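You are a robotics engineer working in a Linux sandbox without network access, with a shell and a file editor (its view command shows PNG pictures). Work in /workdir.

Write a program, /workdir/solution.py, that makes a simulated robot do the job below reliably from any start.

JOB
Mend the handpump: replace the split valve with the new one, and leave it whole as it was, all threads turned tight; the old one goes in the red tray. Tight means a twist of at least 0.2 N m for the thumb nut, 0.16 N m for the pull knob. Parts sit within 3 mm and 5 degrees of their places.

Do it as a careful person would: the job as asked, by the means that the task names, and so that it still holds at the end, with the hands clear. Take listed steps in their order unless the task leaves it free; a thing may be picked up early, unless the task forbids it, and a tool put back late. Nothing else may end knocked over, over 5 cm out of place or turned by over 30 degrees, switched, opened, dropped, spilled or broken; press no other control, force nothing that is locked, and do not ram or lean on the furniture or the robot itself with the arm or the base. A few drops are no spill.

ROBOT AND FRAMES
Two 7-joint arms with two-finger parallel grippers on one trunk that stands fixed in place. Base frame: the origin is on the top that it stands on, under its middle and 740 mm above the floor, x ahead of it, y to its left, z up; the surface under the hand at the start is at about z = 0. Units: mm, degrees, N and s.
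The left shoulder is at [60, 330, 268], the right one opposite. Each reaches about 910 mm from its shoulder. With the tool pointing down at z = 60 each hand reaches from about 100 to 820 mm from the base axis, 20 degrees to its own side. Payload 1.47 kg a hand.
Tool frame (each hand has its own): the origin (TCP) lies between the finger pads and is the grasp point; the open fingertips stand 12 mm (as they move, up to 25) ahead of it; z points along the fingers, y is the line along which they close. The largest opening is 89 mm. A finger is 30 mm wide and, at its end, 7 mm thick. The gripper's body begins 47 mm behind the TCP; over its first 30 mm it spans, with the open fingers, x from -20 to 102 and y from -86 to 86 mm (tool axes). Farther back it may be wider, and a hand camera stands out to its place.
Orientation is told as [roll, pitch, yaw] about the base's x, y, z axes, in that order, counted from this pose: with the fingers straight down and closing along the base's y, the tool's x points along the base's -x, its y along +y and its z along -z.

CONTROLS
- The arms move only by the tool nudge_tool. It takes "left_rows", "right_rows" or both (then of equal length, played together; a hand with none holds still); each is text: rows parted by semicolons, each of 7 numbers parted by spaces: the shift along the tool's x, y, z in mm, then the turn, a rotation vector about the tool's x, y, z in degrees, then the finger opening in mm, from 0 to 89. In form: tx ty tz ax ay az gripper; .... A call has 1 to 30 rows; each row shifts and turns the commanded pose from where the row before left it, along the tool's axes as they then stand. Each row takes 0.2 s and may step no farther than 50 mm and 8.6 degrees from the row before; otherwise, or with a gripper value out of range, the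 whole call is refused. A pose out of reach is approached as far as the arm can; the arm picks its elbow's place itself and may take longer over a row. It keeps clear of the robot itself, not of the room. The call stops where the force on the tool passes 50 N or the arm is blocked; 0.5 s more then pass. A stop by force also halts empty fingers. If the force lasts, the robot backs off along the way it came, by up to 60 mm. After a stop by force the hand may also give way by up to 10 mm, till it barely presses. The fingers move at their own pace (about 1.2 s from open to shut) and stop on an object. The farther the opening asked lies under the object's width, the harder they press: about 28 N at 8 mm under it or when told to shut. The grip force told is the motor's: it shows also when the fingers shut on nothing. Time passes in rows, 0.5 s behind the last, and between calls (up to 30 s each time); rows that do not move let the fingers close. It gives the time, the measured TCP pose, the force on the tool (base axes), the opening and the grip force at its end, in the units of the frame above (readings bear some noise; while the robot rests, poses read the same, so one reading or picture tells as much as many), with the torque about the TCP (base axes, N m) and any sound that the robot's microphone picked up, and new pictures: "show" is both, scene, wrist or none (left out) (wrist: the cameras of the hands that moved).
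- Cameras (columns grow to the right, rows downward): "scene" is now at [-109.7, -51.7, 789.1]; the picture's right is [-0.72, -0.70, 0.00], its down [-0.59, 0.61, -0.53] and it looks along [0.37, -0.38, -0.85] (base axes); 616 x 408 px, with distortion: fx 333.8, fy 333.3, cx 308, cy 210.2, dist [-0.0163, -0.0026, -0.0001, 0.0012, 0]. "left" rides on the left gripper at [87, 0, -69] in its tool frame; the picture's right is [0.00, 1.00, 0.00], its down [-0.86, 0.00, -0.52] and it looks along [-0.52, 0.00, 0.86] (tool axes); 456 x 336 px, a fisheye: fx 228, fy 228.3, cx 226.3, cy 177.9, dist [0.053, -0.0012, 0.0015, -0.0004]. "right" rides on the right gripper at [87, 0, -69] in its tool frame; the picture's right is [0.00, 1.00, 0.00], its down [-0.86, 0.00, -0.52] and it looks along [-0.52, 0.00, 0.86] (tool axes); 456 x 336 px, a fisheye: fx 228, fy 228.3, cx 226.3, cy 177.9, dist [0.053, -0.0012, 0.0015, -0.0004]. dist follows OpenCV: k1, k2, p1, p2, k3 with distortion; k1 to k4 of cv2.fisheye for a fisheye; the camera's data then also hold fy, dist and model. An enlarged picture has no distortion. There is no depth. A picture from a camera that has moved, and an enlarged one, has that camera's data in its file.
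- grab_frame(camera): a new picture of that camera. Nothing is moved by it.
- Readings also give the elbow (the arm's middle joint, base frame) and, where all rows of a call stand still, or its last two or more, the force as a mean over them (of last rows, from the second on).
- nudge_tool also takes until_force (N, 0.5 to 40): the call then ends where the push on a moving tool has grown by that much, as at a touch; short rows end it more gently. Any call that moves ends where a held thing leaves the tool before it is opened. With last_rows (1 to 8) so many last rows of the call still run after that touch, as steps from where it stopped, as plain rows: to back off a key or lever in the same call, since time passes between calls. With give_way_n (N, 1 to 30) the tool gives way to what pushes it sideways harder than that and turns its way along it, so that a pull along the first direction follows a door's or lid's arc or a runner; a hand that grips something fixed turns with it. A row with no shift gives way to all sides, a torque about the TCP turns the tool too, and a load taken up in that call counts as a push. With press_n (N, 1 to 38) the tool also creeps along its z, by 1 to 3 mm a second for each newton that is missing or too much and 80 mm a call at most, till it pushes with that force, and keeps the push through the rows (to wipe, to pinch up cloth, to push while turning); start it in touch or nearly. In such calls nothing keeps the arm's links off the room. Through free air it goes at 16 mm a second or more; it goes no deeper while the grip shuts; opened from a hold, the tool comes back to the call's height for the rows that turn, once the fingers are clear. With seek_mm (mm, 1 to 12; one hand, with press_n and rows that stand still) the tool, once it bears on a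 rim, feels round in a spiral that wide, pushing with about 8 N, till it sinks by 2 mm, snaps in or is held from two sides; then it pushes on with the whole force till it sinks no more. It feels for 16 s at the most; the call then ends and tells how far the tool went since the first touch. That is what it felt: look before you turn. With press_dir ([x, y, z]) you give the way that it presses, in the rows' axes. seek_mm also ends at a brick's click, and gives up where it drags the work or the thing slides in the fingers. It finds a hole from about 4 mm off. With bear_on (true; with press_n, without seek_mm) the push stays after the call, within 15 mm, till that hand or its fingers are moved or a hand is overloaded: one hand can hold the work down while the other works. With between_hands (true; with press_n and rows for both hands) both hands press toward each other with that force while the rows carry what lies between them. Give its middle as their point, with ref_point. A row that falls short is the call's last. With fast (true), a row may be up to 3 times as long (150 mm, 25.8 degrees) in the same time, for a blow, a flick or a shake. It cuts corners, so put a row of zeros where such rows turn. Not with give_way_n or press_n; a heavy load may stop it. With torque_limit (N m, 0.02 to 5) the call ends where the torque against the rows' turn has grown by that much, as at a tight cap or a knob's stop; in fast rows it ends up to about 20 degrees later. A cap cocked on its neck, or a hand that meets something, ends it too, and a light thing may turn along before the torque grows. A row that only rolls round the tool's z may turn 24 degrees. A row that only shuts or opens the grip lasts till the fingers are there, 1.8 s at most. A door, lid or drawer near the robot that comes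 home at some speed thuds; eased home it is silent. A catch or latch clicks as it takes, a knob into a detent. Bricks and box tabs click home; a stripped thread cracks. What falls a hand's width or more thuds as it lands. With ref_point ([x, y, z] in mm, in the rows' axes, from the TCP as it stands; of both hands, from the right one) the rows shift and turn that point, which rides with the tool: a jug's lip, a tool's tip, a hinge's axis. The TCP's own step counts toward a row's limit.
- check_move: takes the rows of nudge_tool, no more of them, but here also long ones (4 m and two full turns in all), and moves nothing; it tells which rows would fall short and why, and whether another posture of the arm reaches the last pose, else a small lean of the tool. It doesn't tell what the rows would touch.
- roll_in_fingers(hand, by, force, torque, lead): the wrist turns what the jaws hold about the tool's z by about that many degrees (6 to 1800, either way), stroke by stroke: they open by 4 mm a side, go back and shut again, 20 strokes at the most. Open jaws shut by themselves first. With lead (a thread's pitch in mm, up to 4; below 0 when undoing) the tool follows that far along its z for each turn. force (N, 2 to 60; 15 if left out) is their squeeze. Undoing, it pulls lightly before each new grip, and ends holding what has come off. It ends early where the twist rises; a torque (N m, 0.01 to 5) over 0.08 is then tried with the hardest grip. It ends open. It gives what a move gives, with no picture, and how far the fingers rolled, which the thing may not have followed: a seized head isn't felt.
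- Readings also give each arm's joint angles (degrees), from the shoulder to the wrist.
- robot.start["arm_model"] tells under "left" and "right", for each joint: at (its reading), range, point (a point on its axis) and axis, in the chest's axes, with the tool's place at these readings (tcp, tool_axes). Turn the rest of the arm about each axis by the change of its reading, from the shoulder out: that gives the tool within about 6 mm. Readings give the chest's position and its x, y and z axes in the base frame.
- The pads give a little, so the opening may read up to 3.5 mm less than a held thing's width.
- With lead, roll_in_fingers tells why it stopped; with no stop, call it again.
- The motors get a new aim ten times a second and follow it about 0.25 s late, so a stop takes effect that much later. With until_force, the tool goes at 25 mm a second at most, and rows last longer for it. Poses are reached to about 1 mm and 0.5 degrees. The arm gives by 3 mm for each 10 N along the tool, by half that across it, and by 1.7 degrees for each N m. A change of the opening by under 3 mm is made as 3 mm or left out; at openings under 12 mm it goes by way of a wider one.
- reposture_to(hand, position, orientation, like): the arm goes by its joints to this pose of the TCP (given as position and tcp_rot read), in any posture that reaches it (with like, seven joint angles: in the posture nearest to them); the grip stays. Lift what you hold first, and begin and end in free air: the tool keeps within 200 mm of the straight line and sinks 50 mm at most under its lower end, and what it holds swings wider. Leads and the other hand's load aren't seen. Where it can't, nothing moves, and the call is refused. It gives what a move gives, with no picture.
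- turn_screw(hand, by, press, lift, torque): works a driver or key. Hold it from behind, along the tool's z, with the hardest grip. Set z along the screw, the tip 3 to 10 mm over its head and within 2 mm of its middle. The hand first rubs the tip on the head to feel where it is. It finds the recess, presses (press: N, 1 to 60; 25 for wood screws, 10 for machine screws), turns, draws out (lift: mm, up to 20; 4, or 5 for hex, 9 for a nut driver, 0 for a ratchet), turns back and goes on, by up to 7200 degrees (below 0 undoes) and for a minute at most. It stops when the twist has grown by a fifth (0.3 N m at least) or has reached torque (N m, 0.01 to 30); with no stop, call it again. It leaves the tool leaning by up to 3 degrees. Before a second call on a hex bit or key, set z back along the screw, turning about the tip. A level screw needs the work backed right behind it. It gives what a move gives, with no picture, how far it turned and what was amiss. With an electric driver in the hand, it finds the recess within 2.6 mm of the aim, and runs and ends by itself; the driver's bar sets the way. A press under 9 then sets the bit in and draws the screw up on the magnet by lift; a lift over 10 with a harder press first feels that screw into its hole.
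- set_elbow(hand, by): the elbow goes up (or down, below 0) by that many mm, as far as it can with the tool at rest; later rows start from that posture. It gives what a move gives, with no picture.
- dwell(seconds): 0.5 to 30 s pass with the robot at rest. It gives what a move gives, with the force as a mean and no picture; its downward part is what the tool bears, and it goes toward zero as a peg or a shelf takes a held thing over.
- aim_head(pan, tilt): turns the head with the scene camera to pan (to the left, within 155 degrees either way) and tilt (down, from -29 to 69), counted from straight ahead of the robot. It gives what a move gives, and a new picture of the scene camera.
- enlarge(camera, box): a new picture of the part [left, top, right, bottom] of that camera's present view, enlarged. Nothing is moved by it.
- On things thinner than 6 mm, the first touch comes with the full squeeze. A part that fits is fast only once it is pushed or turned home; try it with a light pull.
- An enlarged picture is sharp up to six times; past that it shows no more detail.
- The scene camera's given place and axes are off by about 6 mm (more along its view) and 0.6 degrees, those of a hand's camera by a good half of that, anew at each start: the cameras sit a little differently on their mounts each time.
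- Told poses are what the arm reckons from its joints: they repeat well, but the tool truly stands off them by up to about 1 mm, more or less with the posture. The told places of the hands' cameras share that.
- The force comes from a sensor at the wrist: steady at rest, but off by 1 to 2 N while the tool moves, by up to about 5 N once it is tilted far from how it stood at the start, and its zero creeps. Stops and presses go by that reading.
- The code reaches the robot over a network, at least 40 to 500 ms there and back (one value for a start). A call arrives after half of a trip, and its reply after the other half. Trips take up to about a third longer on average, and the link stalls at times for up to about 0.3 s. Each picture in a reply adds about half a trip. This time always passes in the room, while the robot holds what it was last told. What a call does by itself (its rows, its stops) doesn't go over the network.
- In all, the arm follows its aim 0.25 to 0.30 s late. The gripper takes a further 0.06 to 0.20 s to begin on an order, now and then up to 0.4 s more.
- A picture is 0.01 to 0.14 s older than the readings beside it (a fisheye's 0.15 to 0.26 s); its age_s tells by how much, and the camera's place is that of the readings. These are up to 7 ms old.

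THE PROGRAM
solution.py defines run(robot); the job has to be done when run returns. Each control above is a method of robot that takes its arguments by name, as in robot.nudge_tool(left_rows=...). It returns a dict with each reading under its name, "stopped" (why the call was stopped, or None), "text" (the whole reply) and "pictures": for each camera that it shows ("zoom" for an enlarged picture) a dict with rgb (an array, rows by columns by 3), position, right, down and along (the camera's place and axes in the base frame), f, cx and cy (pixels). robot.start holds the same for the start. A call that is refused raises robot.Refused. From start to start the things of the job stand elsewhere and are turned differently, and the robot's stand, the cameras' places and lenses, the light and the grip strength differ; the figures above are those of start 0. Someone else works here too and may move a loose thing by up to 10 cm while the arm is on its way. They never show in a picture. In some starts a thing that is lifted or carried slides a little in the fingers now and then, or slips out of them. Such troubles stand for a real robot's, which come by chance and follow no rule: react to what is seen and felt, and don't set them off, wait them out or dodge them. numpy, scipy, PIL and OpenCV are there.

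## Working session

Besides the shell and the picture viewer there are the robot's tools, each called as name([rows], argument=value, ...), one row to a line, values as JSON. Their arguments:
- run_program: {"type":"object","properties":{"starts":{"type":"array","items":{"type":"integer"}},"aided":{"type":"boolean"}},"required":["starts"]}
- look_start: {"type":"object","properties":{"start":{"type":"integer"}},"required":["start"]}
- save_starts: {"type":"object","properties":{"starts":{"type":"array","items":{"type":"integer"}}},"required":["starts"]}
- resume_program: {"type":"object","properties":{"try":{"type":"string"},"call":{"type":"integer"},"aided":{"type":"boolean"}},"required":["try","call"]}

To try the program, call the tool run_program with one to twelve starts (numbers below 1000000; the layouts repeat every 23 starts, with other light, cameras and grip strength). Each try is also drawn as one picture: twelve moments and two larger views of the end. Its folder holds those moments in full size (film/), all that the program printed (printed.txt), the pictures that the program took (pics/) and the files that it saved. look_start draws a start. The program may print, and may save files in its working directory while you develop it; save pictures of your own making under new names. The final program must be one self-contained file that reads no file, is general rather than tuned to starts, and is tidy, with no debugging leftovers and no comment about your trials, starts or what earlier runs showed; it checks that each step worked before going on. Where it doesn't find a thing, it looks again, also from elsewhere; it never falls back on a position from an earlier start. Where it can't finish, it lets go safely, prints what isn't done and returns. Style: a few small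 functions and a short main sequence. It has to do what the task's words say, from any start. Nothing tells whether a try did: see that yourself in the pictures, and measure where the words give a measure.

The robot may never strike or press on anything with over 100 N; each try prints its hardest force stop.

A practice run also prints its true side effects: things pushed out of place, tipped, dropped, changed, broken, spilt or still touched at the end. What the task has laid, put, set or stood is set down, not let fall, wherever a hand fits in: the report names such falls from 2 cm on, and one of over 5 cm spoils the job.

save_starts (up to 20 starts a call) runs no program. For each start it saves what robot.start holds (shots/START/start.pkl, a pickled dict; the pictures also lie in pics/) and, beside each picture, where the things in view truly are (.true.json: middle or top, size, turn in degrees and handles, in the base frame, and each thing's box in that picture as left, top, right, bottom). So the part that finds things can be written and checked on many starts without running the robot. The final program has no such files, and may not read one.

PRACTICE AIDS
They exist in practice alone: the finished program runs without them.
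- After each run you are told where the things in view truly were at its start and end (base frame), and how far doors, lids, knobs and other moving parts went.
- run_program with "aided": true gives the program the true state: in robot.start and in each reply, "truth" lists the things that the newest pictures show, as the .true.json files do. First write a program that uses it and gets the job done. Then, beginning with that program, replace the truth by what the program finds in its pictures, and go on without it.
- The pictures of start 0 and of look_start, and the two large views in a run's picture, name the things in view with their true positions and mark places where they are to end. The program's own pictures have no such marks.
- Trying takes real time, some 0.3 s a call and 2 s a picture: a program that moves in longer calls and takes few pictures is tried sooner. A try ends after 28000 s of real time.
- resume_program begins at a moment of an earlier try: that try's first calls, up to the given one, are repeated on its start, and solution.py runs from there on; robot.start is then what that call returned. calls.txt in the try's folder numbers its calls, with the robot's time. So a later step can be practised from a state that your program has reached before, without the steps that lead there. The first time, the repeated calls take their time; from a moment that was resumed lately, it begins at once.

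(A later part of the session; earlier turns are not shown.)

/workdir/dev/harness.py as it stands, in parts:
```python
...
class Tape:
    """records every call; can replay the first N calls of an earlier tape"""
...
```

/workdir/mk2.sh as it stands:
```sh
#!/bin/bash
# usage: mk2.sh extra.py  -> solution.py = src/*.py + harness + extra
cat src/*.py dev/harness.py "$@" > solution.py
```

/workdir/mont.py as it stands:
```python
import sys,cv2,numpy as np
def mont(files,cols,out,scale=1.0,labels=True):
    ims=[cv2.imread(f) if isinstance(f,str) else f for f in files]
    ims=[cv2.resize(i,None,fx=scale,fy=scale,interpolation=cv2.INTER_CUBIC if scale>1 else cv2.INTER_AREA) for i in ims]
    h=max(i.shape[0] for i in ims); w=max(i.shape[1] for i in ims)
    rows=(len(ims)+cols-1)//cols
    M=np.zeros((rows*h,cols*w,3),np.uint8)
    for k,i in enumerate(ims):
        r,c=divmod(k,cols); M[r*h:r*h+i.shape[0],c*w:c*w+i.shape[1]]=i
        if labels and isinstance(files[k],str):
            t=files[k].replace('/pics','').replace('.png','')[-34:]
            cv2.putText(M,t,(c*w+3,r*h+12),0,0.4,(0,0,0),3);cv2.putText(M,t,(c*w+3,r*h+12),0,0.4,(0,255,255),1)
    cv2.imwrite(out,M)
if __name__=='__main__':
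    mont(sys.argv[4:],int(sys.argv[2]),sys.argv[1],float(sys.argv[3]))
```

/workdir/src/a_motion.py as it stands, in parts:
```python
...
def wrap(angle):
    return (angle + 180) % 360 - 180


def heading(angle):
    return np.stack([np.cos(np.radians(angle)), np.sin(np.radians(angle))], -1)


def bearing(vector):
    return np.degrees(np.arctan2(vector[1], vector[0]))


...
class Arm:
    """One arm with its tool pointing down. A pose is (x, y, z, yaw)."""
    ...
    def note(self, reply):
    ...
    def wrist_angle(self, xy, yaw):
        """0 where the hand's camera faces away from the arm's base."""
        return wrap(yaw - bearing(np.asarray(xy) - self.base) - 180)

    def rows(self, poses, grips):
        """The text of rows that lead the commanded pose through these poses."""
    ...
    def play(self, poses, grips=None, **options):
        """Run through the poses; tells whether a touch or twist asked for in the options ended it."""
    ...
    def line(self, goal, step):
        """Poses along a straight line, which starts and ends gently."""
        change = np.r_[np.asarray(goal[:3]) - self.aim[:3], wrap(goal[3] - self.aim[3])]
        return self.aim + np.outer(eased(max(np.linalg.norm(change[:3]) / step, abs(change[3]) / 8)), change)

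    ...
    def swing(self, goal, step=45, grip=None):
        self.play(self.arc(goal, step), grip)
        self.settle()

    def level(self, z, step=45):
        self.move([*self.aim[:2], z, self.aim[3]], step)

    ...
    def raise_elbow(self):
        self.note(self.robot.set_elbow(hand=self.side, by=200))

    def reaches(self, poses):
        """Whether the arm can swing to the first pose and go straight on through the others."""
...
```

run_program(starts=[13], aided=true)

```text
start 13: the program ran to its end; ended at 64 s after 79 calls; force stops 0; side effects: none; picture: runs/021_start13/film.png
truly, at the start (base frame, mm): new valve middle [269.0, 119.0, 10.0], turned 121.0 degrees; pump barrel middle [120.0, -30.0, 62.0], turned 90.0 degrees; spout head middle [142.0, -30.0, 111.0], turned 90.0 degrees; red gasket middle [120.0, -30.0, 136.0], turned 90.0 degrees; guide plate middle [120.0, -30.0, 151.0], turned 90.0 degrees; thumb nut middle [120.0, -82.0, 155.0], turned 90.0 degrees; thumb nut middle [120.0, 22.0, 155.0], turned 90.0 degrees; pull knob middle [120.0, -30.0, 197.0], turned 90.0 degrees; red tray top [113.0, 123.0, 4.0], turned 72.0 degrees
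truly, at the end (base frame, mm): new valve middle [269.0, 119.0, 10.0], turned 121.0 degrees; pump barrel middle [120.0, -30.0, 62.0], turned 90.0 degrees; spout head middle [142.0, -30.0, 111.0], turned 90.0 degrees; red gasket middle [120.0, -30.0, 136.0], turned 90.0 degrees; guide plate middle [120.0, -30.0, 151.0], turned 90.0 degrees; thumb nut middle [120.0, -82.0, 155.0], turned 90.0 degrees; thumb nut middle [120.0, 22.0, 155.0], turned 90.0 degrees; pull knob middle [120.0, -30.0, 197.0], turned 90.0 degrees; red tray top [113.0, 123.0, 4.0], turned 72.0 degrees
w 6, 7, 8 (row 6: the other arm;  32.0 mm a | f90:row 6, 7, 8 (row 6: the other arm;  30.0 mm a | f130:row 6, 7, 8 (row 6: the other arm;  64.0 mm a
   | (126, 138) | f-130:ok | f-90:row 6 (row 6: the other arm;  8.0 mm and 0.0  | f0:row 6, 7, 8 (row 6: the other arm;  32.0 mm a | f90:row 6 (row 6: the other arm;  7.0 mm and 2.0  | f130:ok
   | (130, 215) | f-130:row 6, 7, 8 (row 6: the other arm;  74.0 mm a | f-90:row 6, 7, 8 (row 6: the other arm;  58.0 mm a | f0:row 6, 7, 8 (row 6: the other arm;  66.0 mm a | f90:row 5, 6, 7, 8 (row 5: the other arm;  15.0 m | f130:row 6, 7, 8 (row 6: the other arm;  83.0 mm a
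90 550 [-78.9  22.7 -17.4  54.1   6.6 103.8  -3.5]
   | (145, 192) | f-130:ok | f-90:row 6, 7, 8 (row 6: the other arm;  23.0 mm a | f0:row 6, 7, 8 (row 6: the other arm;  34.0 mm a | f90:row 6, 7, 8 (row 6: the other arm;  20.0 mm a | f130:row 6, 7, 8 (row 6: the other arm;  26.0 mm a
   | (126, 138) | f-130:ok | f-90:ok | f0:ok | f90:ok | f130:ok
   | (130, 215) | f-130:row 6, 7, 8 (row 6: the other arm;  10.0 mm a | f-90:row 6, 7, 8 (row 6: the other arm;  55.0 mm a | f0:row 6, 7, 8 (row 6: the other arm;  60.0 mm a | f90:row 6, 7, 8 (row 6: the other arm;  43.0 mm a | f130:row 6, 7, 8 (row 6: the other arm;  67.0 mm a
135 550 [-114.1   25.3  -35.2   53.4   15.   105.1   -7.7]
   | (145, 192) | f-130:ok | f-90:ok | f0:ok | f90:ok | f130:ok
   | (126, 138) | f-130:ok | f-90:ok | f0:ok | f90:ok | f130:ok
   | (130, 215) | f-130:ok | f-90:row 6, 8 (row 6: the other arm;  5.0 mm and 0 | f0:row 6, 7, 8 (row 6: the other arm;  18.0 mm a | f90:row 6, 8 (row 6: the other arm;  5.0 mm and 1 | f130:row 6, 7, 8 (row 6: the other arm;  18.0 mm a
45 550 [-45.5  22.8   0.9  53.4  -0.5 103.9   0.3]
   | (145, 192) | f-130:row 6, 7, 8 (row 6: the other arm;  36.0 mm a | f-90:row 6, 7, 8 (row 6: the other arm;  34.0 mm a | f0:row 6, 7, 8 (row 6: the other arm;  41.0 mm a | f90:row 6, 7, 8 (row 6: the other arm;  30.0 mm a | f130:row 6, 7, 8 (row 6: the other arm;  65.0 mm a
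   | (126, 138) | f-130:ok | f-90:row 6, 7 (row 6: the other arm;  11.0 mm and  | f0:row 6, 7, 8 (row 6: the other arm;  31.0 mm a | f90:row 6, 7 (row 6: the other arm;  10.0 mm and  | f130:ok
   | (130, 215) | f-130:row 6, 7, 8 (row 6: the other arm;  70.0 mm a | f-90:row 6, 7, 8 (row 6: the other arm;  62.0 mm a | f0:row 6, 7, 8 (row 6: the other arm;  64.0 mm a | f90:row 6, 7, 8 (row 6: the other arm;  109.0 mm  | f130:row 6, 7, 8 (row 6: the other arm;  88.0 mm a
clock 80.04584574699402
```

```bash
cd /workdir; cat runs/021_start13/printed.txt; python3 mont.py view/a.png 3 1 $(ls runs/021_start13/pics/*scene.png | tail -6)
```

```text
(120, -191) f0:row 8 (row 8: joint 2, 4 at its end (1 is at the shoulder);  29.0 mm and 0.0 ; AP)
(27, -214) f0:row 7, 8 (row 7: the robot's body;  28.0 mm and 0.0 ; no clear posture reaches the last pose from here; it does with the tool turned by [-7.0, -13.0, 0.0]  about the base axes)
(64, -177) f0:row 8 (row 8: joint 2, 4 at its end (1 is at the shoulder);  26.0 mm and 0.0 ; AP)
90 420 [-47.4 -10.5 -36.9  92.5  -6.1  96.    5.4]
   | (145, 192) | f-130:row 6, 7, 8 (row 6: the other arm;  43.0 mm a | f-90:row 6, 7, 8 (row 6: the other arm;  32.0 mm a | f0:row 6, 7, 8 (row 6: the other arm;  32.0 mm a | f90:row 6, 7, 8 (row 6: the other arm;  30.0 mm a | f130:row 6, 7, 8 (row 6: the other arm;  64.0 mm a
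   | (126, 138) | f-130:ok | f-90:row 6 (row 6: the other arm;  8.0 mm and 0.0  | f0:row 6, 7, 8 (row 6: the other arm;  32.0 mm a | f90:row 6 (row 6: the other arm;  7.0 mm and 2.0  | f130:ok
   | (130, 215) | f-130:row 6, 7, 8 (row 6: the other arm;  74.0 mm a | f-90:row 6, 7, 8 (row 6: the other arm;  58.0 mm a | f0:row 6, 7, 8 (row 6: the other arm;  66.0 mm a | f90:row 5, 6, 7, 8 (row 5: the other arm;  15.0 m | f130:row 6, 7, 8 (row 6: the other arm;  83.0 mm a
90 550 [-78.9  22.7 -17.4  54.1   6.6 103.8  -3.5]
   | (145, 192) | f-130:ok | f-90:row 6, 7, 8 (row 6: the other arm;  23.0 mm a | f0:row 6, 7, 8 (row 6: the other arm;  34.0 mm a | f90:row 6, 7, 8 (row 6: the other arm;  20.0 mm a | f130:row 6, 7, 8 (row 6: the other arm;  26.0 mm a
   | (126, 138) | f-130:ok | f-90:ok | f0:ok | f90:ok | f130:ok
   | (130, 215) | f-130:row 6, 7, 8 (row 6: the other arm;  10.0 mm a | f-90:row 6, 7, 8 (row 6: the other arm;  55.0 mm a | f0:row 6, 7, 8 (row 6: the other arm;  60.0 mm a | f90:row 6, 7, 8 (row 6: the other arm;  43.0 mm a | f130:row 6, 7, 8 (row 6: the other arm;  67.0 mm a
135 550 [-114.1   25.3  -35.2   53.4   15.   105.1   -7.7]
   | (145, 192) | f-130:ok | f-90:ok | f0:ok | f90:ok | f130:ok
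   | (126, 138) | f-130:ok | f-90:ok | f0:ok | f90:ok | f130:ok
   | (130, 215) | f-130:ok | f-90:row 6, 8 (row 6: the other arm;  5.0 mm and 0 | f0:row 6, 7, 8 (row 6: the other arm;  18.0 mm a | f90:row 6, 8 (row 6: the other arm;  5.0 mm and 1 | f130:row 6, 7, 8 (row 6: the other arm;  18.0 mm a
45 550 [-45.5  22.8   0.9  53.4  -0.5 103.9   0.3]
   | (145, 192) | f-130:row 6, 7, 8 (row 6: the other arm;  36.0 mm a | f-90:row 6, 7, 8 (row 6: the other arm;  34.0 mm a | f0:row 6, 7, 8 (row 6: the other arm;  41.0 mm a | f90:row 6, 7, 8 (row 6: the other arm;  30.0 mm a | f130:row 6, 7, 8 (row 6: the other arm;  65.0 mm a
   | (126, 138) | f-130:ok | f-90:row 6, 7 (row 6: the other arm;  11.0 mm and  | f0:row 6, 7, 8 (row 6: the other arm;  31.0 mm a | f90:row 6, 7 (row 6: the other arm;  10.0 mm and  | f130:ok
   | (130, 215) | f-130:row 6, 7, 8 (row 6: the other arm;  70.0 mm a | f-90:row 6, 7, 8 (row 6: the other arm;  62.0 mm a | f0:row 6, 7, 8 (row 6: the other arm;  64.0 mm a | f90:row 6, 7, 8 (row 6: the other arm;  109.0 mm  | f130:row 6, 7, 8 (row 6: the other arm;  88.0 mm a
clock 80.04584574699402
```

View /workdir/view/a.png

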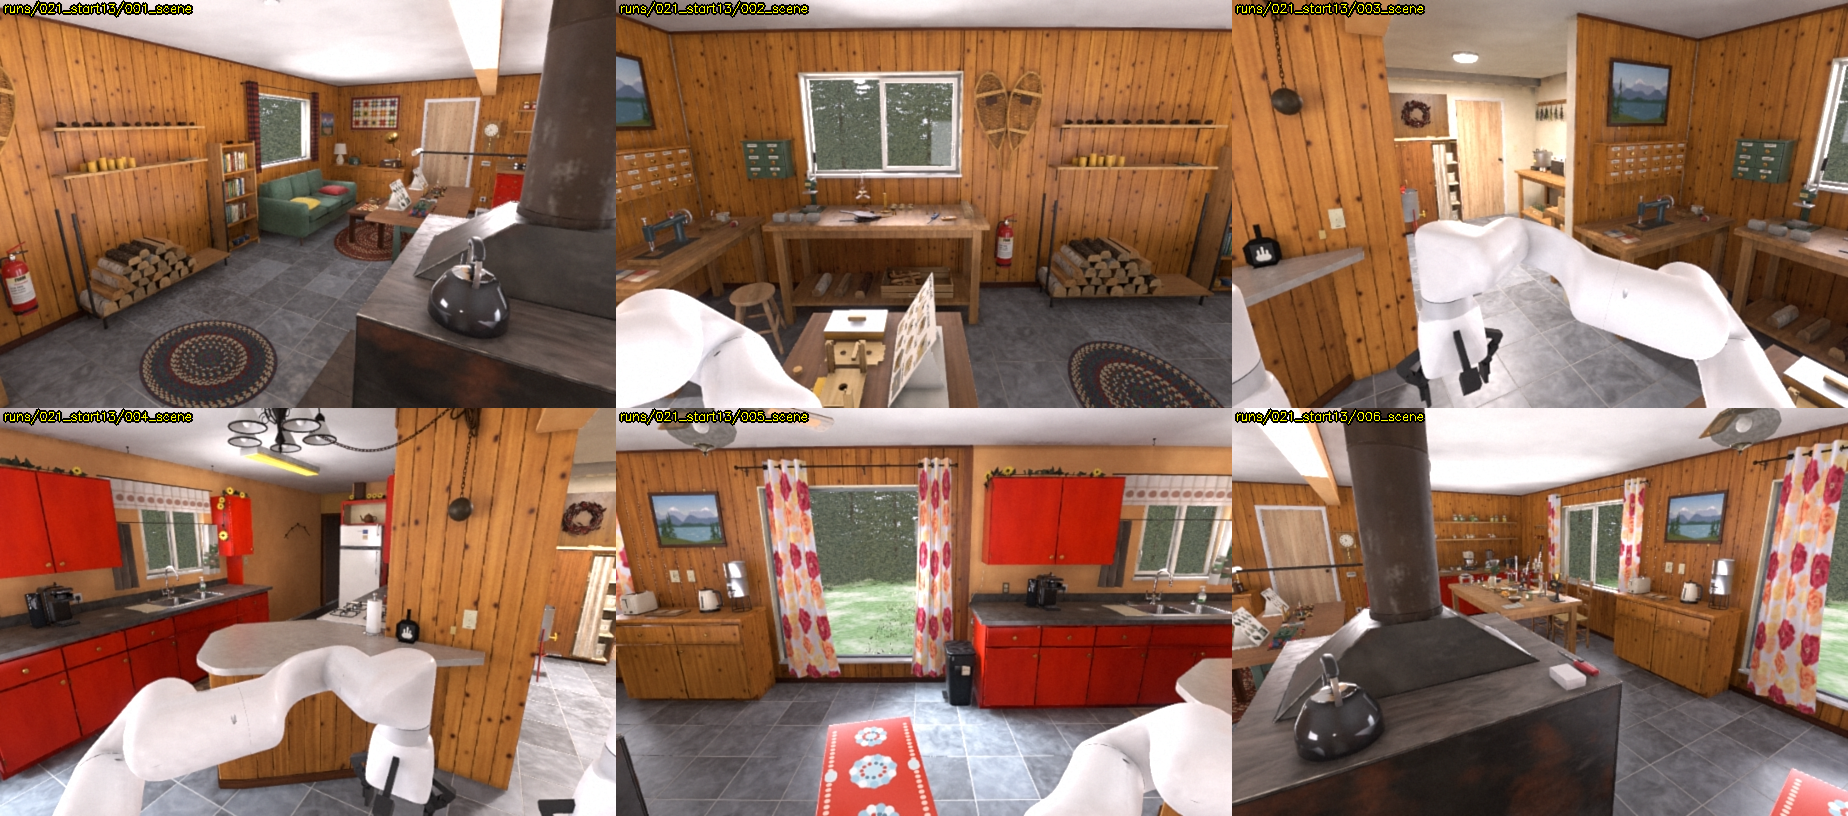

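```bash
cd /workdir; cat > dev/e17.py <<'E'
def run(robot):
    robot=Tape(robot); T=time.time()
    L,R=Arm(robot,'left'),Arm(robot,'right')
    def at(a,p,z,f): return np.r_[p,z,bearing(np.array(p)-a.base)+180+f]
    def short(a,n): return a.why.split('short: ')[1].replace('the arm would meet ','').replace('another posture of the arm reaches the last pose','AP').replace('short by','').replace('degrees','')[:n]
    L.swing(at(L,L.base+430*heading(90),430,0)); L.raise_elbow()
    R.swing(at(R,R.base+300*heading(45),350,90)); R.raise_elbow(); print(R.joints)
    for y in(45,225):
        ok=R.reaches([np.array([27,-214,z,y]) for z in(300,178)]); print('normal',y,ok or short(R,300))
    q=R.joints.copy(); q[4]=wrap(q[4]+180); q[5]*=-1; q[6]=wrap(q[6]+180); q[4]=np.clip(q[4],-170,170)
    t=robot.t
    try:
        r=R.note(robot.reposture_to(hand='right',position=list(R.pose[:3]),orientation=[0,0,R.pose[3]],like=list(q))); print(r['text'][-700:],robot.t-t)
    except robot.Refused as e: print('refused',e)
    R.aim=R.pose.copy()
    R.wrist_angle=lambda xy,yaw: wrap(yaw-bearing(np.asarray(xy)-R.base))
    def chk(p,y,zs,sw=0):
        way=[np.r_[R.base+200*heading(bearing(np.array(p)-R.base)),zs[0],R.aim[3]+wrap(y-R.aim[3])/2]]+[np.r_[p,z,y] for z in zs]+[np.r_[p,zs[-1],y+s] for s in((sw,-sw) if sw else())]
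        R.why=robot.check_move(right_rows=R.rows(way,[33]*len(way)))['text']
        print(p,y,'ok' if 'every row' in R.why else short(R,400))
    for y in(45,225):
        chk((27,-214),y,[300,178],40); chk((101,-140),y,[300,178],40)
    for y in(12,78,192,258): chk((64,-177),y,[360,200,56])
    for y in(0,90,180,270): chk((180,-224),y,[300,35])
    robot.grab_frame(camera='scene')
E
./mk2.sh dev/e17.py
```

```text
(no output)
```

run_program(starts=[17], aided=true)

```text
start 17: the program ran to its end; ended at 28 s after 22 calls; force stops 0; side effects: none; picture: runs/022_start17/film.png
truly, at the start (base frame, mm): new valve middle [180.0, -224.0, 10.0], turned -152.0 degrees; pump barrel middle [64.0, -177.0, 62.0], turned 45.0 degrees; spout head middle [79.0, -192.0, 111.0], turned 45.0 degrees; red gasket middle [64.0, -177.0, 136.0], turned 45.0 degrees; guide plate middle [64.0, -177.0, 151.0], turned 45.0 degrees; thumb nut middle [27.0, -214.0, 155.0], turned 45.0 degrees; thumb nut middle [100.0, -140.0, 155.0], turned 45.0 degrees; pull knob middle [64.0, -177.0, 197.0], turned 45.0 degrees; red tray top [185.0, -52.0, 4.0], turned 148.0 degrees; red tray middle [185.0, -52.0, 12.0], turned 148.0 degrees
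truly, at the end (base frame, mm): new valve middle [180.0, -224.0, 10.0], turned -152.0 degrees; pump barrel middle [64.0, -177.0, 62.0], turned 45.0 degrees; spout head middle [79.0, -192.0, 111.0], turned 45.0 degrees; red gasket middle [64.0, -177.0, 136.0], turned 45.0 degrees; guide plate middle [64.0, -177.0, 151.0], turned 45.0 degrees; thumb nut middle [27.0, -214.0, 155.0], turned 45.0 degrees; thumb nut middle [100.0, -140.0, 155.0], turned 45.0 degrees; pull knob middle [64.0, -177.0, 197.0], turned 45.0 degrees; red tray top [185.0, -52.0, 4.0], turned 148.0 degrees; red tray middle [185.0, -52.0, 12.0], turned 148.0 degrees
[ 29.3 -35.1  10.9 127.4   6.2  87.2 -96.8]
normal 45 row 7 (row 7: the robot's body;  76.0 mm and 0.0 ; no clear posture reaches the last pose from here; it does with the tool turned by [-21.0, -21.0, 0.0]  about the base axes)
normal 225 row 7 (row 7: the robot's body;  75.0 mm and 0.0 ; no clear posture reaches the last pose from here; it does with the tool turned by [-11.0, -11.0, 0.0]  about the base axes)
27.6
left_position: [60.2, 759.2, 430.3]
left_tcp_rot: [0.1, 0.1, -90.0]
left_contact_force: [-0.4, 0.1, 0.2]
left_ft_torque: [-0.01, -0.05, 0.0]
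left_width: 88.9
left_finger_force: 0.0
left_joint angles: [-80.8, -6.4, -8.4, 90.4, -0.8, 95.8, 0.8]
left_elbow: [56.0, 350.1, 565.2]
right_position: [272.0, -117.7, 350.7]
right_tcp_rot: [-0.1, 0.1, -45.2]
right_contact_force: [0.3, -0.1, -0.1]
right_ft_torque: [0.01, 0.04, 0.0]
right_width: 88.9
right_finger_force: 0.1
right_joint angles: [-0.1, -6.8, 40.3, 102.4, -175.4, -82.9, 84.6]
right_elbow: [65.1, -296.1, 563.9]
chest position: [0.0, -0.1, 268.0]
chest axes: [[1.0, 0.0, 0.0], [0.0, 1.0, 0.0], [0.0, 0.0, 1.0]]
head pan, tilt: [-18.3, 70.3] 5.900000000000002
(27, -214) 45 row 2, 3, 4, 5 (row 2: the robot's body;  19.0 mm and 11.0 ; no clear posture reaches the last pose from here; it does with the tool turned by [-30.0, -3.0, 0.0]  about the base axes)
(101, -140) 45 row 3 (row 3: the robot's body;  29.0 mm and 0.0 ; AP)
(27, -214) 225 row 2, 3, 4, 5 (row 2: the robot's body;  45.0 mm and 25.0 ; no clear posture reaches the last pose from here)
(101, -140) 225 row 4, 5 (row 4: the robot's body;  0.0 mm and 36.0 ; AP)
(64, -177) 12 row 3 (row 3: the robot's body;  50.0 mm and 0.0 ; AP)
(64, -177) 78 row 3, 4 (row 3: the robot's body;  50.0 mm and 0.0 ; no clear posture reaches the last pose from here; it does with the tool turned by [-15.0, 3.0, 0.0]  about the base axes)
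(64, -177) 192 row 2, 3, 4 (row 2: joint 6, 7 at its end (1 is at the shoulder);  24.0 mm and 31.0 ; AP)
(64, -177) 258 row 3 (row 3: the robot's body;  38.0 mm and 0.0 ; AP)
(180, -224) 0 row 3 (row 3: the robot's body;  186.0 mm and 0.0 ; AP)
(180, -224) 90 ok
(180, -224) 180 row 3 (row 3: the robot's body;  210.0 mm and 0.0 ; AP)
(180, -224) 270 row 3 (row 3: the robot's body;  221.0 mm and 0.0 ; AP)
```

```bash
cd /workdir; cat $(ls -d runs/*_start17 | tail -1)/printed.txt
```

```text
[ 29.3 -35.1  10.9 127.4   6.2  87.2 -96.8]
normal 45 row 7 (row 7: the robot's body;  76.0 mm and 0.0 ; no clear posture reaches the last pose from here; it does with the tool turned by [-21.0, -21.0, 0.0]  about the base axes)
normal 225 row 7 (row 7: the robot's body;  75.0 mm and 0.0 ; no clear posture reaches the last pose from here; it does with the tool turned by [-11.0, -11.0, 0.0]  about the base axes)
27.6
left_position: [60.2, 759.2, 430.3]
left_tcp_rot: [0.1, 0.1, -90.0]
left_contact_force: [-0.4, 0.1, 0.2]
left_ft_torque: [-0.01, -0.05, 0.0]
left_width: 88.9
left_finger_force: 0.0
left_joint angles: [-80.8, -6.4, -8.4, 90.4, -0.8, 95.8, 0.8]
left_elbow: [56.0, 350.1, 565.2]
right_position: [272.0, -117.7, 350.7]
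right_tcp_rot: [-0.1, 0.1, -45.2]
right_contact_force: [0.3, -0.1, -0.1]
right_ft_torque: [0.01, 0.04, 0.0]
right_width: 88.9
right_finger_force: 0.1
right_joint angles: [-0.1, -6.8, 40.3, 102.4, -175.4, -82.9, 84.6]
right_elbow: [65.1, -296.1, 563.9]
chest position: [0.0, -0.1, 268.0]
chest axes: [[1.0, 0.0, 0.0], [0.0, 1.0, 0.0], [0.0, 0.0, 1.0]]
head pan, tilt: [-18.3, 70.3] 5.900000000000002
(27, -214) 45 row 2, 3, 4, 5 (row 2: the robot's body;  19.0 mm and 11.0 ; no clear posture reaches the last pose from here; it does with the tool turned by [-30.0, -3.0, 0.0]  about the base axes)
(101, -140) 45 row 3 (row 3: the robot's body;  29.0 mm and 0.0 ; AP)
(27, -214) 225 row 2, 3, 4, 5 (row 2: the robot's body;  45.0 mm and 25.0 ; no clear posture reaches the last pose from here)
(101, -140) 225 row 4, 5 (row 4: the robot's body;  0.0 mm and 36.0 ; AP)
(64, -177) 12 row 3 (row 3: the robot's body;  50.0 mm and 0.0 ; AP)
(64, -177) 78 row 3, 4 (row 3: the robot's body;  50.0 mm and 0.0 ; no clear posture reaches the last pose from here; it does with the tool turned by [-15.0, 3.0, 0.0]  about the base axes)
(64, -177) 192 row 2, 3, 4 (row 2: joint 6, 7 at its end (1 is at the shoulder);  24.0 mm and 31.0 ; AP)
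(64, -177) 258 row 3 (row 3: the robot's body;  38.0 mm and 0.0 ; AP)
(180, -224) 0 row 3 (row 3: the robot's body;  186.0 mm and 0.0 ; AP)
(180, -224) 90 ok
(180, -224) 180 row 3 (row 3: the robot's body;  210.0 mm and 0.0 ; AP)
(180, -224) 270 row 3 (row 3: the robot's body;  221.0 mm and 0.0 ; AP)
```

```bash
cd /workdir; cat > dev/e18.py <<'E'
def run(robot):
    robot=Tape(robot); T=time.time()
    L,R=Arm(robot,'left'),Arm(robot,'right')
    def at(a,p,z,f): return np.r_[p,z,bearing(np.array(p)-a.base)+180+f]
    def short(a,n): return a.why.split('short: ')[1].replace('the arm would meet ','').replace('another posture of the arm reaches the last pose','AP').replace('no clear posture reaches the last pose from here','NP').replace('short by','').replace('degrees','')[:n]
    L.swing(at(L,[200,-60],380,0)); L.raise_elbow()
    for az in(-10,-50,-90,-130):
        R.swing(at(R,R.base+560*heading(az),430,0)); R.raise_elbow(); print(az,R.joints)
        for p,z,ys in(((27,-214),178,(5,45,85,185,225,265)),((64,-177),58,(12,78,192,258))):
            for y in ys:
                ok=L.reaches([np.r_[p,h,y] for h in(z+100,z)]); print('  ',p,y,round(L.wrist_angle(p,y)),ok or short(L,130))
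E
./mk2.sh dev/e18.py
```

```text
(no output)
```

run_program(starts=[17], aided=true)

```text
start 17: the program ran to its end; ended at 26 s after 50 calls; force stops 0; side effects: none; picture: runs/023_start17/film.png
truly, at the start (base frame, mm): new valve middle [180.0, -224.0, 10.0], turned -152.0 degrees; pump barrel middle [64.0, -177.0, 62.0], turned 45.0 degrees; spout head middle [79.0, -192.0, 111.0], turned 45.0 degrees; red gasket middle [64.0, -177.0, 136.0], turned 45.0 degrees; guide plate middle [64.0, -177.0, 151.0], turned 45.0 degrees; thumb nut middle [27.0, -214.0, 155.0], turned 45.0 degrees; thumb nut middle [100.0, -140.0, 155.0], turned 45.0 degrees; pull knob middle [64.0, -177.0, 197.0], turned 45.0 degrees; red tray top [185.0, -52.0, 4.0], turned 148.0 degrees; red tray middle [185.0, -52.0, 12.0], turned 148.0 degrees
truly, at the end (base frame, mm): new valve middle [180.0, -224.0, 10.0], turned -152.0 degrees; pump barrel middle [64.0, -177.0, 62.0], turned 45.0 degrees; spout head middle [79.0, -192.0, 111.0], turned 45.0 degrees; red gasket middle [64.0, -177.0, 136.0], turned 45.0 degrees; guide plate middle [64.0, -177.0, 151.0], turned 45.0 degrees; thumb nut middle [27.0, -214.0, 155.0], turned 45.0 degrees; thumb nut middle [100.0, -140.0, 155.0], turned 45.0 degrees; pull knob middle [64.0, -177.0, 197.0], turned 45.0 degrees; red tray top [185.0, -52.0, 4.0], turned 148.0 degrees; red tray middle [185.0, -52.0, 12.0], turned 148.0 degrees; end wall middle [-339.0, -653.0, 53.0], turned 45.0 degrees; feeder tub middle [-230.0, -717.0, 47.0], turned 135.0 degrees; entrance gate middle [-327.0, -819.0, 32.0], turned 45.0 degrees; yellow front wall middle [-416.0, -640.0, 53.0], turned -45.0 degrees; white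 long wall middle [-446.0, -670.0, 53.0], turned -45.0 degrees; queen excluder middle [-237.0, -580.0, 54.0], turned 135.0 degrees
and 4.0 ; NP; it does with the tool turned by [-13.0, -8.0, 0.0]  about the base axes)
   (64, -177) 192 102 row 5, 6 (row 5: the other arm;  22.0 mm and 6.0 ; AP)
   (64, -177) 258 168 True
-90 [-93.5  26.5   6.6  47.4  -3.2 106.4   1.5]
   (27, -214) 5 -82 row 6, 7 (row 6: the other arm;  27.0 mm and 11.0 ; NP)
   (27, -214) 45 -42 row 6, 7 (row 6: the other arm;  7.0 mm and 2.0 ; NP; it does with the tool turned by [-11.0, 11.0, 0.0]  about the base axes)
   (27, -214) 85 -2 row 6, 7 (row 6: the other arm;  13.0 mm and 1.0 ; NP; it does with the tool turned by [-3.0, -30.0, 0.0]  about the base axes)
   (27, -214) 185 98 row 5, 6, 7 (row 5: the other arm;  3.0 mm and 1.0 ; NP)
   (27, -214) 225 138 row 6, 7 (row 6: the other arm;  13.0 mm and 5.0 ; NP; it does with the tool turned by [-11.0, 11.0, 0.0]  about the base axes)
   (27, -214) 265 178 row 7 (row 7: the other arm;  46.0 mm and 0.0 ; NP; it does with the tool turned by [-11.0, -10.0, 0.0]  about the base axes)
   (64, -177) 12 -78 row 7 (row 7: the other arm;  79.0 mm and 0.0 ; AP)
   (64, -177) 78 -12 row 5, 6, 7 (row 5: the other arm;  10.0 mm and 1.0 ; NP; it does with the tool turned by [-13.0, -8.0, 0.0]  about the base axes)
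   (64, -177) 192 102 row 7 (row 7: the other arm;  80.0 mm and 0.0 ; AP)
   (64, -177) 258 168 True
-130 [-126.5   26.3   -6.4   47.6    3.1  106.    -1.4]
   (27, -214) 5 -82 row 6, 7 (row 6: the other arm;  37.0 mm and 15.0 ; NP; it does with the tool turned by [-19.0, -23.0, 0.0]  about the base axes)
   (27, -214) 45 -42 row 6, 7 (row 6: the other arm;  17.0 mm and 4.0 ; NP; it does with the tool turned by [-11.0, 11.0, 0.0]  about the base axes)
   (27, -214) 85 -2 row 6, 7 (row 6: the other arm;  35.0 mm and 3.0 ; NP; it does with the tool turned by [-23.0, -19.0, 0.0]  about the base axes)
   (27, -214) 185 98 row 5, 6, 7 (row 5: the other arm;  12.0 mm and 3.0 ; NP; it does with the tool turned by [-19.0, -23.0, 0.0]  about the base axes
   (27, -214) 225 138 row 6, 7 (row 6: the other arm;  31.0 mm and 13.0 ; NP; it does with the tool turned by [-11.0, 11.0, 0.0]  about the base axes)
   (27, -214) 265 178 row 7 (row 7: the other arm;  49.0 mm and 0.0 ; NP; it does with the tool turned by [-11.0, -10.0, 0.0]  about the base axes)
   (64, -177) 12 -78 True
   (64, -177) 78 -12 row 5, 6, 7 (row 5: the other arm;  23.0 mm and 3.0 ; NP; it does with the tool turned by [-13.0, -8.0, 0.0]  about the base axes)
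   (64, -177) 192 102 True
   (64, -177) 258 168 True
```

```bash
cd /workdir; cat $(ls -d runs/*_start17 | tail -1)/printed.txt
```

```text
-10 [-29.6  28.7  36.3  48.4 -17.4 107.    8.2]
   (27, -214) 5 -82 row 4, 5, 6, 7 (row 4: the other arm;  25.0 mm and 10.0 ; NP)
   (27, -214) 45 -42 row 3, 4, 5, 6, 7 (row 3: the other arm;  19.0 mm and 5.0 ; NP)
   (27, -214) 85 -2 row 3, 4, 5, 6, 7 (row 3: the other arm;  22.0 mm and 2.0 ; NP; it does with the tool turned by [-23.0, -19.0, 0.0]  about the bas
   (27, -214) 185 98 row 4, 5, 6, 7 (row 4: the other arm;  29.0 mm and 8.0 ; NP)
   (27, -214) 225 138 row 4, 5, 6, 7 (row 4: the other arm;  33.0 mm and 15.0 ; NP)
   (27, -214) 265 178 row 4, 5, 6, 7 (row 4: the other arm;  40.0 mm and 24.0 ; NP; it does with the tool turned by [-30.0, 3.0, 0.0]  about the base ax
   (64, -177) 12 -78 row 5, 6, 7 (row 5: the other arm;  31.0 mm and 10.0 ; NP; it does with the tool turned by [-15.0, -3.0, 0.0]  about the base axes
   (64, -177) 78 -12 row 3, 4, 5, 6, 7 (row 3: the other arm;  23.0 mm and 3.0 ; NP; it does with the tool turned by [-13.0, -8.0, 0.0]  about the base
   (64, -177) 192 102 row 4, 5, 6, 7 (row 4: the other arm;  42.0 mm and 12.0 ; NP; it does with the tool turned by [-8.0, -13.0, 0.0]  about the base a
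   (64, -177) 258 168 row 4, 5, 6, 7 (row 4: the other arm;  36.0 mm and 19.0 ; NP; it does with the tool turned by [8.0, -13.0, 0.0]  about the base ax
-50 [-61.   26.7  19.5  48.3  -8.7 106.    3.8]
   (27, -214) 5 -82 row 6, 7 (row 6: the other arm;  32.0 mm and 13.0 ; NP)
   (27, -214) 45 -42 row 6, 7 (row 6: the other arm;  17.0 mm and 4.0 ; NP; it does with the tool turned by [-21.0, -21.0, 0.0]  about the base axes)
   (27, -214) 85 -2 row 5, 6, 7 (row 5: the other arm;  39.0 mm and 4.0 ; NP; it does with the tool turned by [-23.0, -19.0, 0.0]  about the base axes
   (27, -214) 185 98 row 6, 7 (row 6: the other arm;  11.0 mm and 3.0 ; NP)
   (27, -214) 225 138 row 6, 7 (row 6: the other arm;  32.0 mm and 14.0 ; NP; it does with the tool turned by [-21.0, -21.0, 0.0]  about the base axes)
   (27, -214) 265 178 row 7 (row 7: the other arm;  28.0 mm and 0.0 ; NP; it does with the tool turned by [-11.0, -10.0, 0.0]  about the base axes)
   (64, -177) 12 -78 row 5, 6, 7 (row 5: the other arm;  11.0 mm and 4.0 ; AP)
   (64, -177) 78 -12 row 5, 6, 7 (row 5: the other arm;  41.0 mm and 4.0 ; NP; it does with the tool turned by [-13.0, -8.0, 0.0]  about the base axes)
   (64, -177) 192 102 row 5, 6 (row 5: the other arm;  22.0 mm and 6.0 ; AP)
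   (64, -177) 258 168 True
-90 [-93.5  26.5   6.6  47.4  -3.2 106.4   1.5]
   (27, -214) 5 -82 row 6, 7 (row 6: the other arm;  27.0 mm and 11.0 ; NP)
   (27, -214) 45 -42 row 6, 7 (row 6: the other arm;  7.0 mm and 2.0 ; NP; it does with the tool turned by [-11.0, 11.0, 0.0]  about the base axes)
   (27, -214) 85 -2 row 6, 7 (row 6: the other arm;  13.0 mm and 1.0 ; NP; it does with the tool turned by [-3.0, -30.0, 0.0]  about the base axes)
   (27, -214) 185 98 row 5, 6, 7 (row 5: the other arm;  3.0 mm and 1.0 ; NP)
   (27, -214) 225 138 row 6, 7 (row 6: the other arm;  13.0 mm and 5.0 ; NP; it does with the tool turned by [-11.0, 11.0, 0.0]  about the base axes)
   (27, -214) 265 178 row 7 (row 7: the other arm;  46.0 mm and 0.0 ; NP; it does with the tool turned by [-11.0, -10.0, 0.0]  about the base axes)
   (64, -177) 12 -78 row 7 (row 7: the other arm;  79.0 mm and 0.0 ; AP)
   (64, -177) 78 -12 row 5, 6, 7 (row 5: the other arm;  10.0 mm and 1.0 ; NP; it does with the tool turned by [-13.0, -8.0, 0.0]  about the base axes)
   (64, -177) 192 102 row 7 (row 7: the other arm;  80.0 mm and 0.0 ; AP)
   (64, -177) 258 168 True
-130 [-126.5   26.3   -6.4   47.6    3.1  106.    -1.4]
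   (27, -214) 5 -82 row 6, 7 (row 6: the other arm;  37.0 mm and 15.0 ; NP; it does with the tool turned by [-19.0, -23.0, 0.0]  about the base axes)
   (27, -214) 45 -42 row 6, 7 (row 6: the other arm;  17.0 mm and 4.0 ; NP; it does with the tool turned by [-11.0, 11.0, 0.0]  about the base axes)
   (27, -214) 85 -2 row 6, 7 (row 6: the other arm;  35.0 mm and 3.0 ; NP; it does with the tool turned by [-23.0, -19.0, 0.0]  about the base axes)
   (27, -214) 185 98 row 5, 6, 7 (row 5: the other arm;  12.0 mm and 3.0 ; NP; it does with the tool turned by [-19.0, -23.0, 0.0]  about the base axes
   (27, -214) 225 138 row 6, 7 (row 6: the other arm;  31.0 mm and 13.0 ; NP; it does with the tool turned by [-11.0, 11.0, 0.0]  about the base axes)
   (27, -214) 265 178 row 7 (row 7: the other arm;  49.0 mm and 0.0 ; NP; it does with the tool turned by [-11.0, -10.0, 0.0]  about the base axes)
   (64, -177) 12 -78 True
   (64, -177) 78 -12 row 5, 6, 7 (row 5: the other arm;  23.0 mm and 3.0 ; NP; it does with the tool turned by [-13.0, -8.0, 0.0]  about the base axes)
   (64, -177) 192 102 True
   (64, -177) 258 168 True
```

```bash
cd /workdir; cat > src/b_camera.py <<'E'


# ---------------------------------------------------------------- pictures

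def project(view, points):
    """Pixel (column, row) of points in the base frame; far outside the picture for points behind the camera."""
    x, y, z = np.moveaxis((points - view["position"]) @ np.array([view["right"], view["down"], view["along"]]).T, -1, 0)
    k = view.get("dist", np.zeros(5))
    if view.get("model") == "fisheye":
        radius = np.hypot(x, y) + 1e-9
        angle = np.arctan2(radius, z)
        scale = angle * np.polyval([k[3], k[2], k[1], k[0], 1], np.minimum(angle, 1.4) ** 2) / radius
        u, v = x * scale, y * scale
    else:
        u, v = x / np.maximum(z, 1e-3), y / np.maximum(z, 1e-3)
        square = np.minimum(u * u + v * v, 2)
        scale = np.polyval([k[4], k[1], k[0], 1], square)
        u, v = (u * scale + 2 * k[2] * u * v + k[3] * (square + 2 * u * u),
                v * scale + 2 * k[3] * u * v + k[2] * (square + 2 * v * v))
    return np.stack([view["cx"] + view["f"] * u, view["cy"] + view.get("fy", view["f"]) * v], -1)
E
cat > dev/e19.py <<'E'
def run(robot):
    robot=Tape(robot); T=time.time()
    L,R=Arm(robot,'left'),Arm(robot,'right')
    truth={}
    def note(r):
        for t in r.get('truth') or []:
            if 'centre' in t: truth[t['name']]=t
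            elif 'top' in t: truth.setdefault(t['name'],{**t,'centre':t['top']})
        return r
    note(robot.start)
    def at(a,p,z,f): return np.r_[p,z,bearing(np.array(p)-a.base)+180+f]
    def frame(a): return note(robot.grab_frame(camera=a.side))['pictures'][a.side]
    def zoom(a,pic,P,half):
        u,v=project(pic,np.array(P,float)); robot.enlarge(camera=a.side,box=[int(max(0,u-half)),int(max(0,v-half)),int(min(456,u+half)),int(min(336,v+half))])
    for a,azs in((L,(-20,35,90)),(R,(55,5,-45,-90))):
        for i,az in enumerate(azs):
            a.swing(at(a,a.base+420*heading(az),430,0))
            if i==0: a.raise_elbow()
            frame(a)
        print(a.joints,a.force)
    for pan in(-55,0,55): note(robot.aim_head(pan=pan,tilt=64))
    print(robot.t,{k:(v['centre'],v['yaw']) for k,v in truth.items()})
    P=np.array(truth['pull knob']['centre'][:2]); Y=truth['pull knob']['yaw']
    V=np.array(truth['new valve']['centre'][:2]); Tr=np.array(truth['red tray']['centre'][:2])
    a=max((L,R),key=lambda a:min(np.linalg.norm(p-(R if a is L else L).base) for p in(P,V,Tr)))
    print(a.side)
    for i,f in enumerate((-100,0,100)):
        if not a.reaches([at(a,P,380,f),at(a,P,270,f)]): print('no reach',f); continue
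        a.swing(at(a,P,380 if i==0 else 290,f))
        if i==0: a.raise_elbow(); frame(a)
        a.level(270); pic=frame(a); zoom(a,pic,[*P,160],110)
    a.level(330)
    for p,z in((V,130),(Tr,160)):
        for f in(0,60,-60,120,-120):
            if a.reaches([at(a,p,330,f),at(a,p,z,f)]): break
        else: print('no reach',p); continue
        a.swing(at(a,p,330,f)); frame(a)
        if not a.play(a.line(at(a,p,z,f),45),until_force=8):
            pic=frame(a); zoom(a,pic,[*p,5],50 if z==130 else 90)
        else: print('touched',a.pose)
        a.level(330)
    print(robot.t,{k:(v['centre'],v['yaw']) for k,v in truth.items() if k in('new valve','red tray')},time.time()-T)
E
./mk2.sh dev/e19.py
```

```text
(no output)
```

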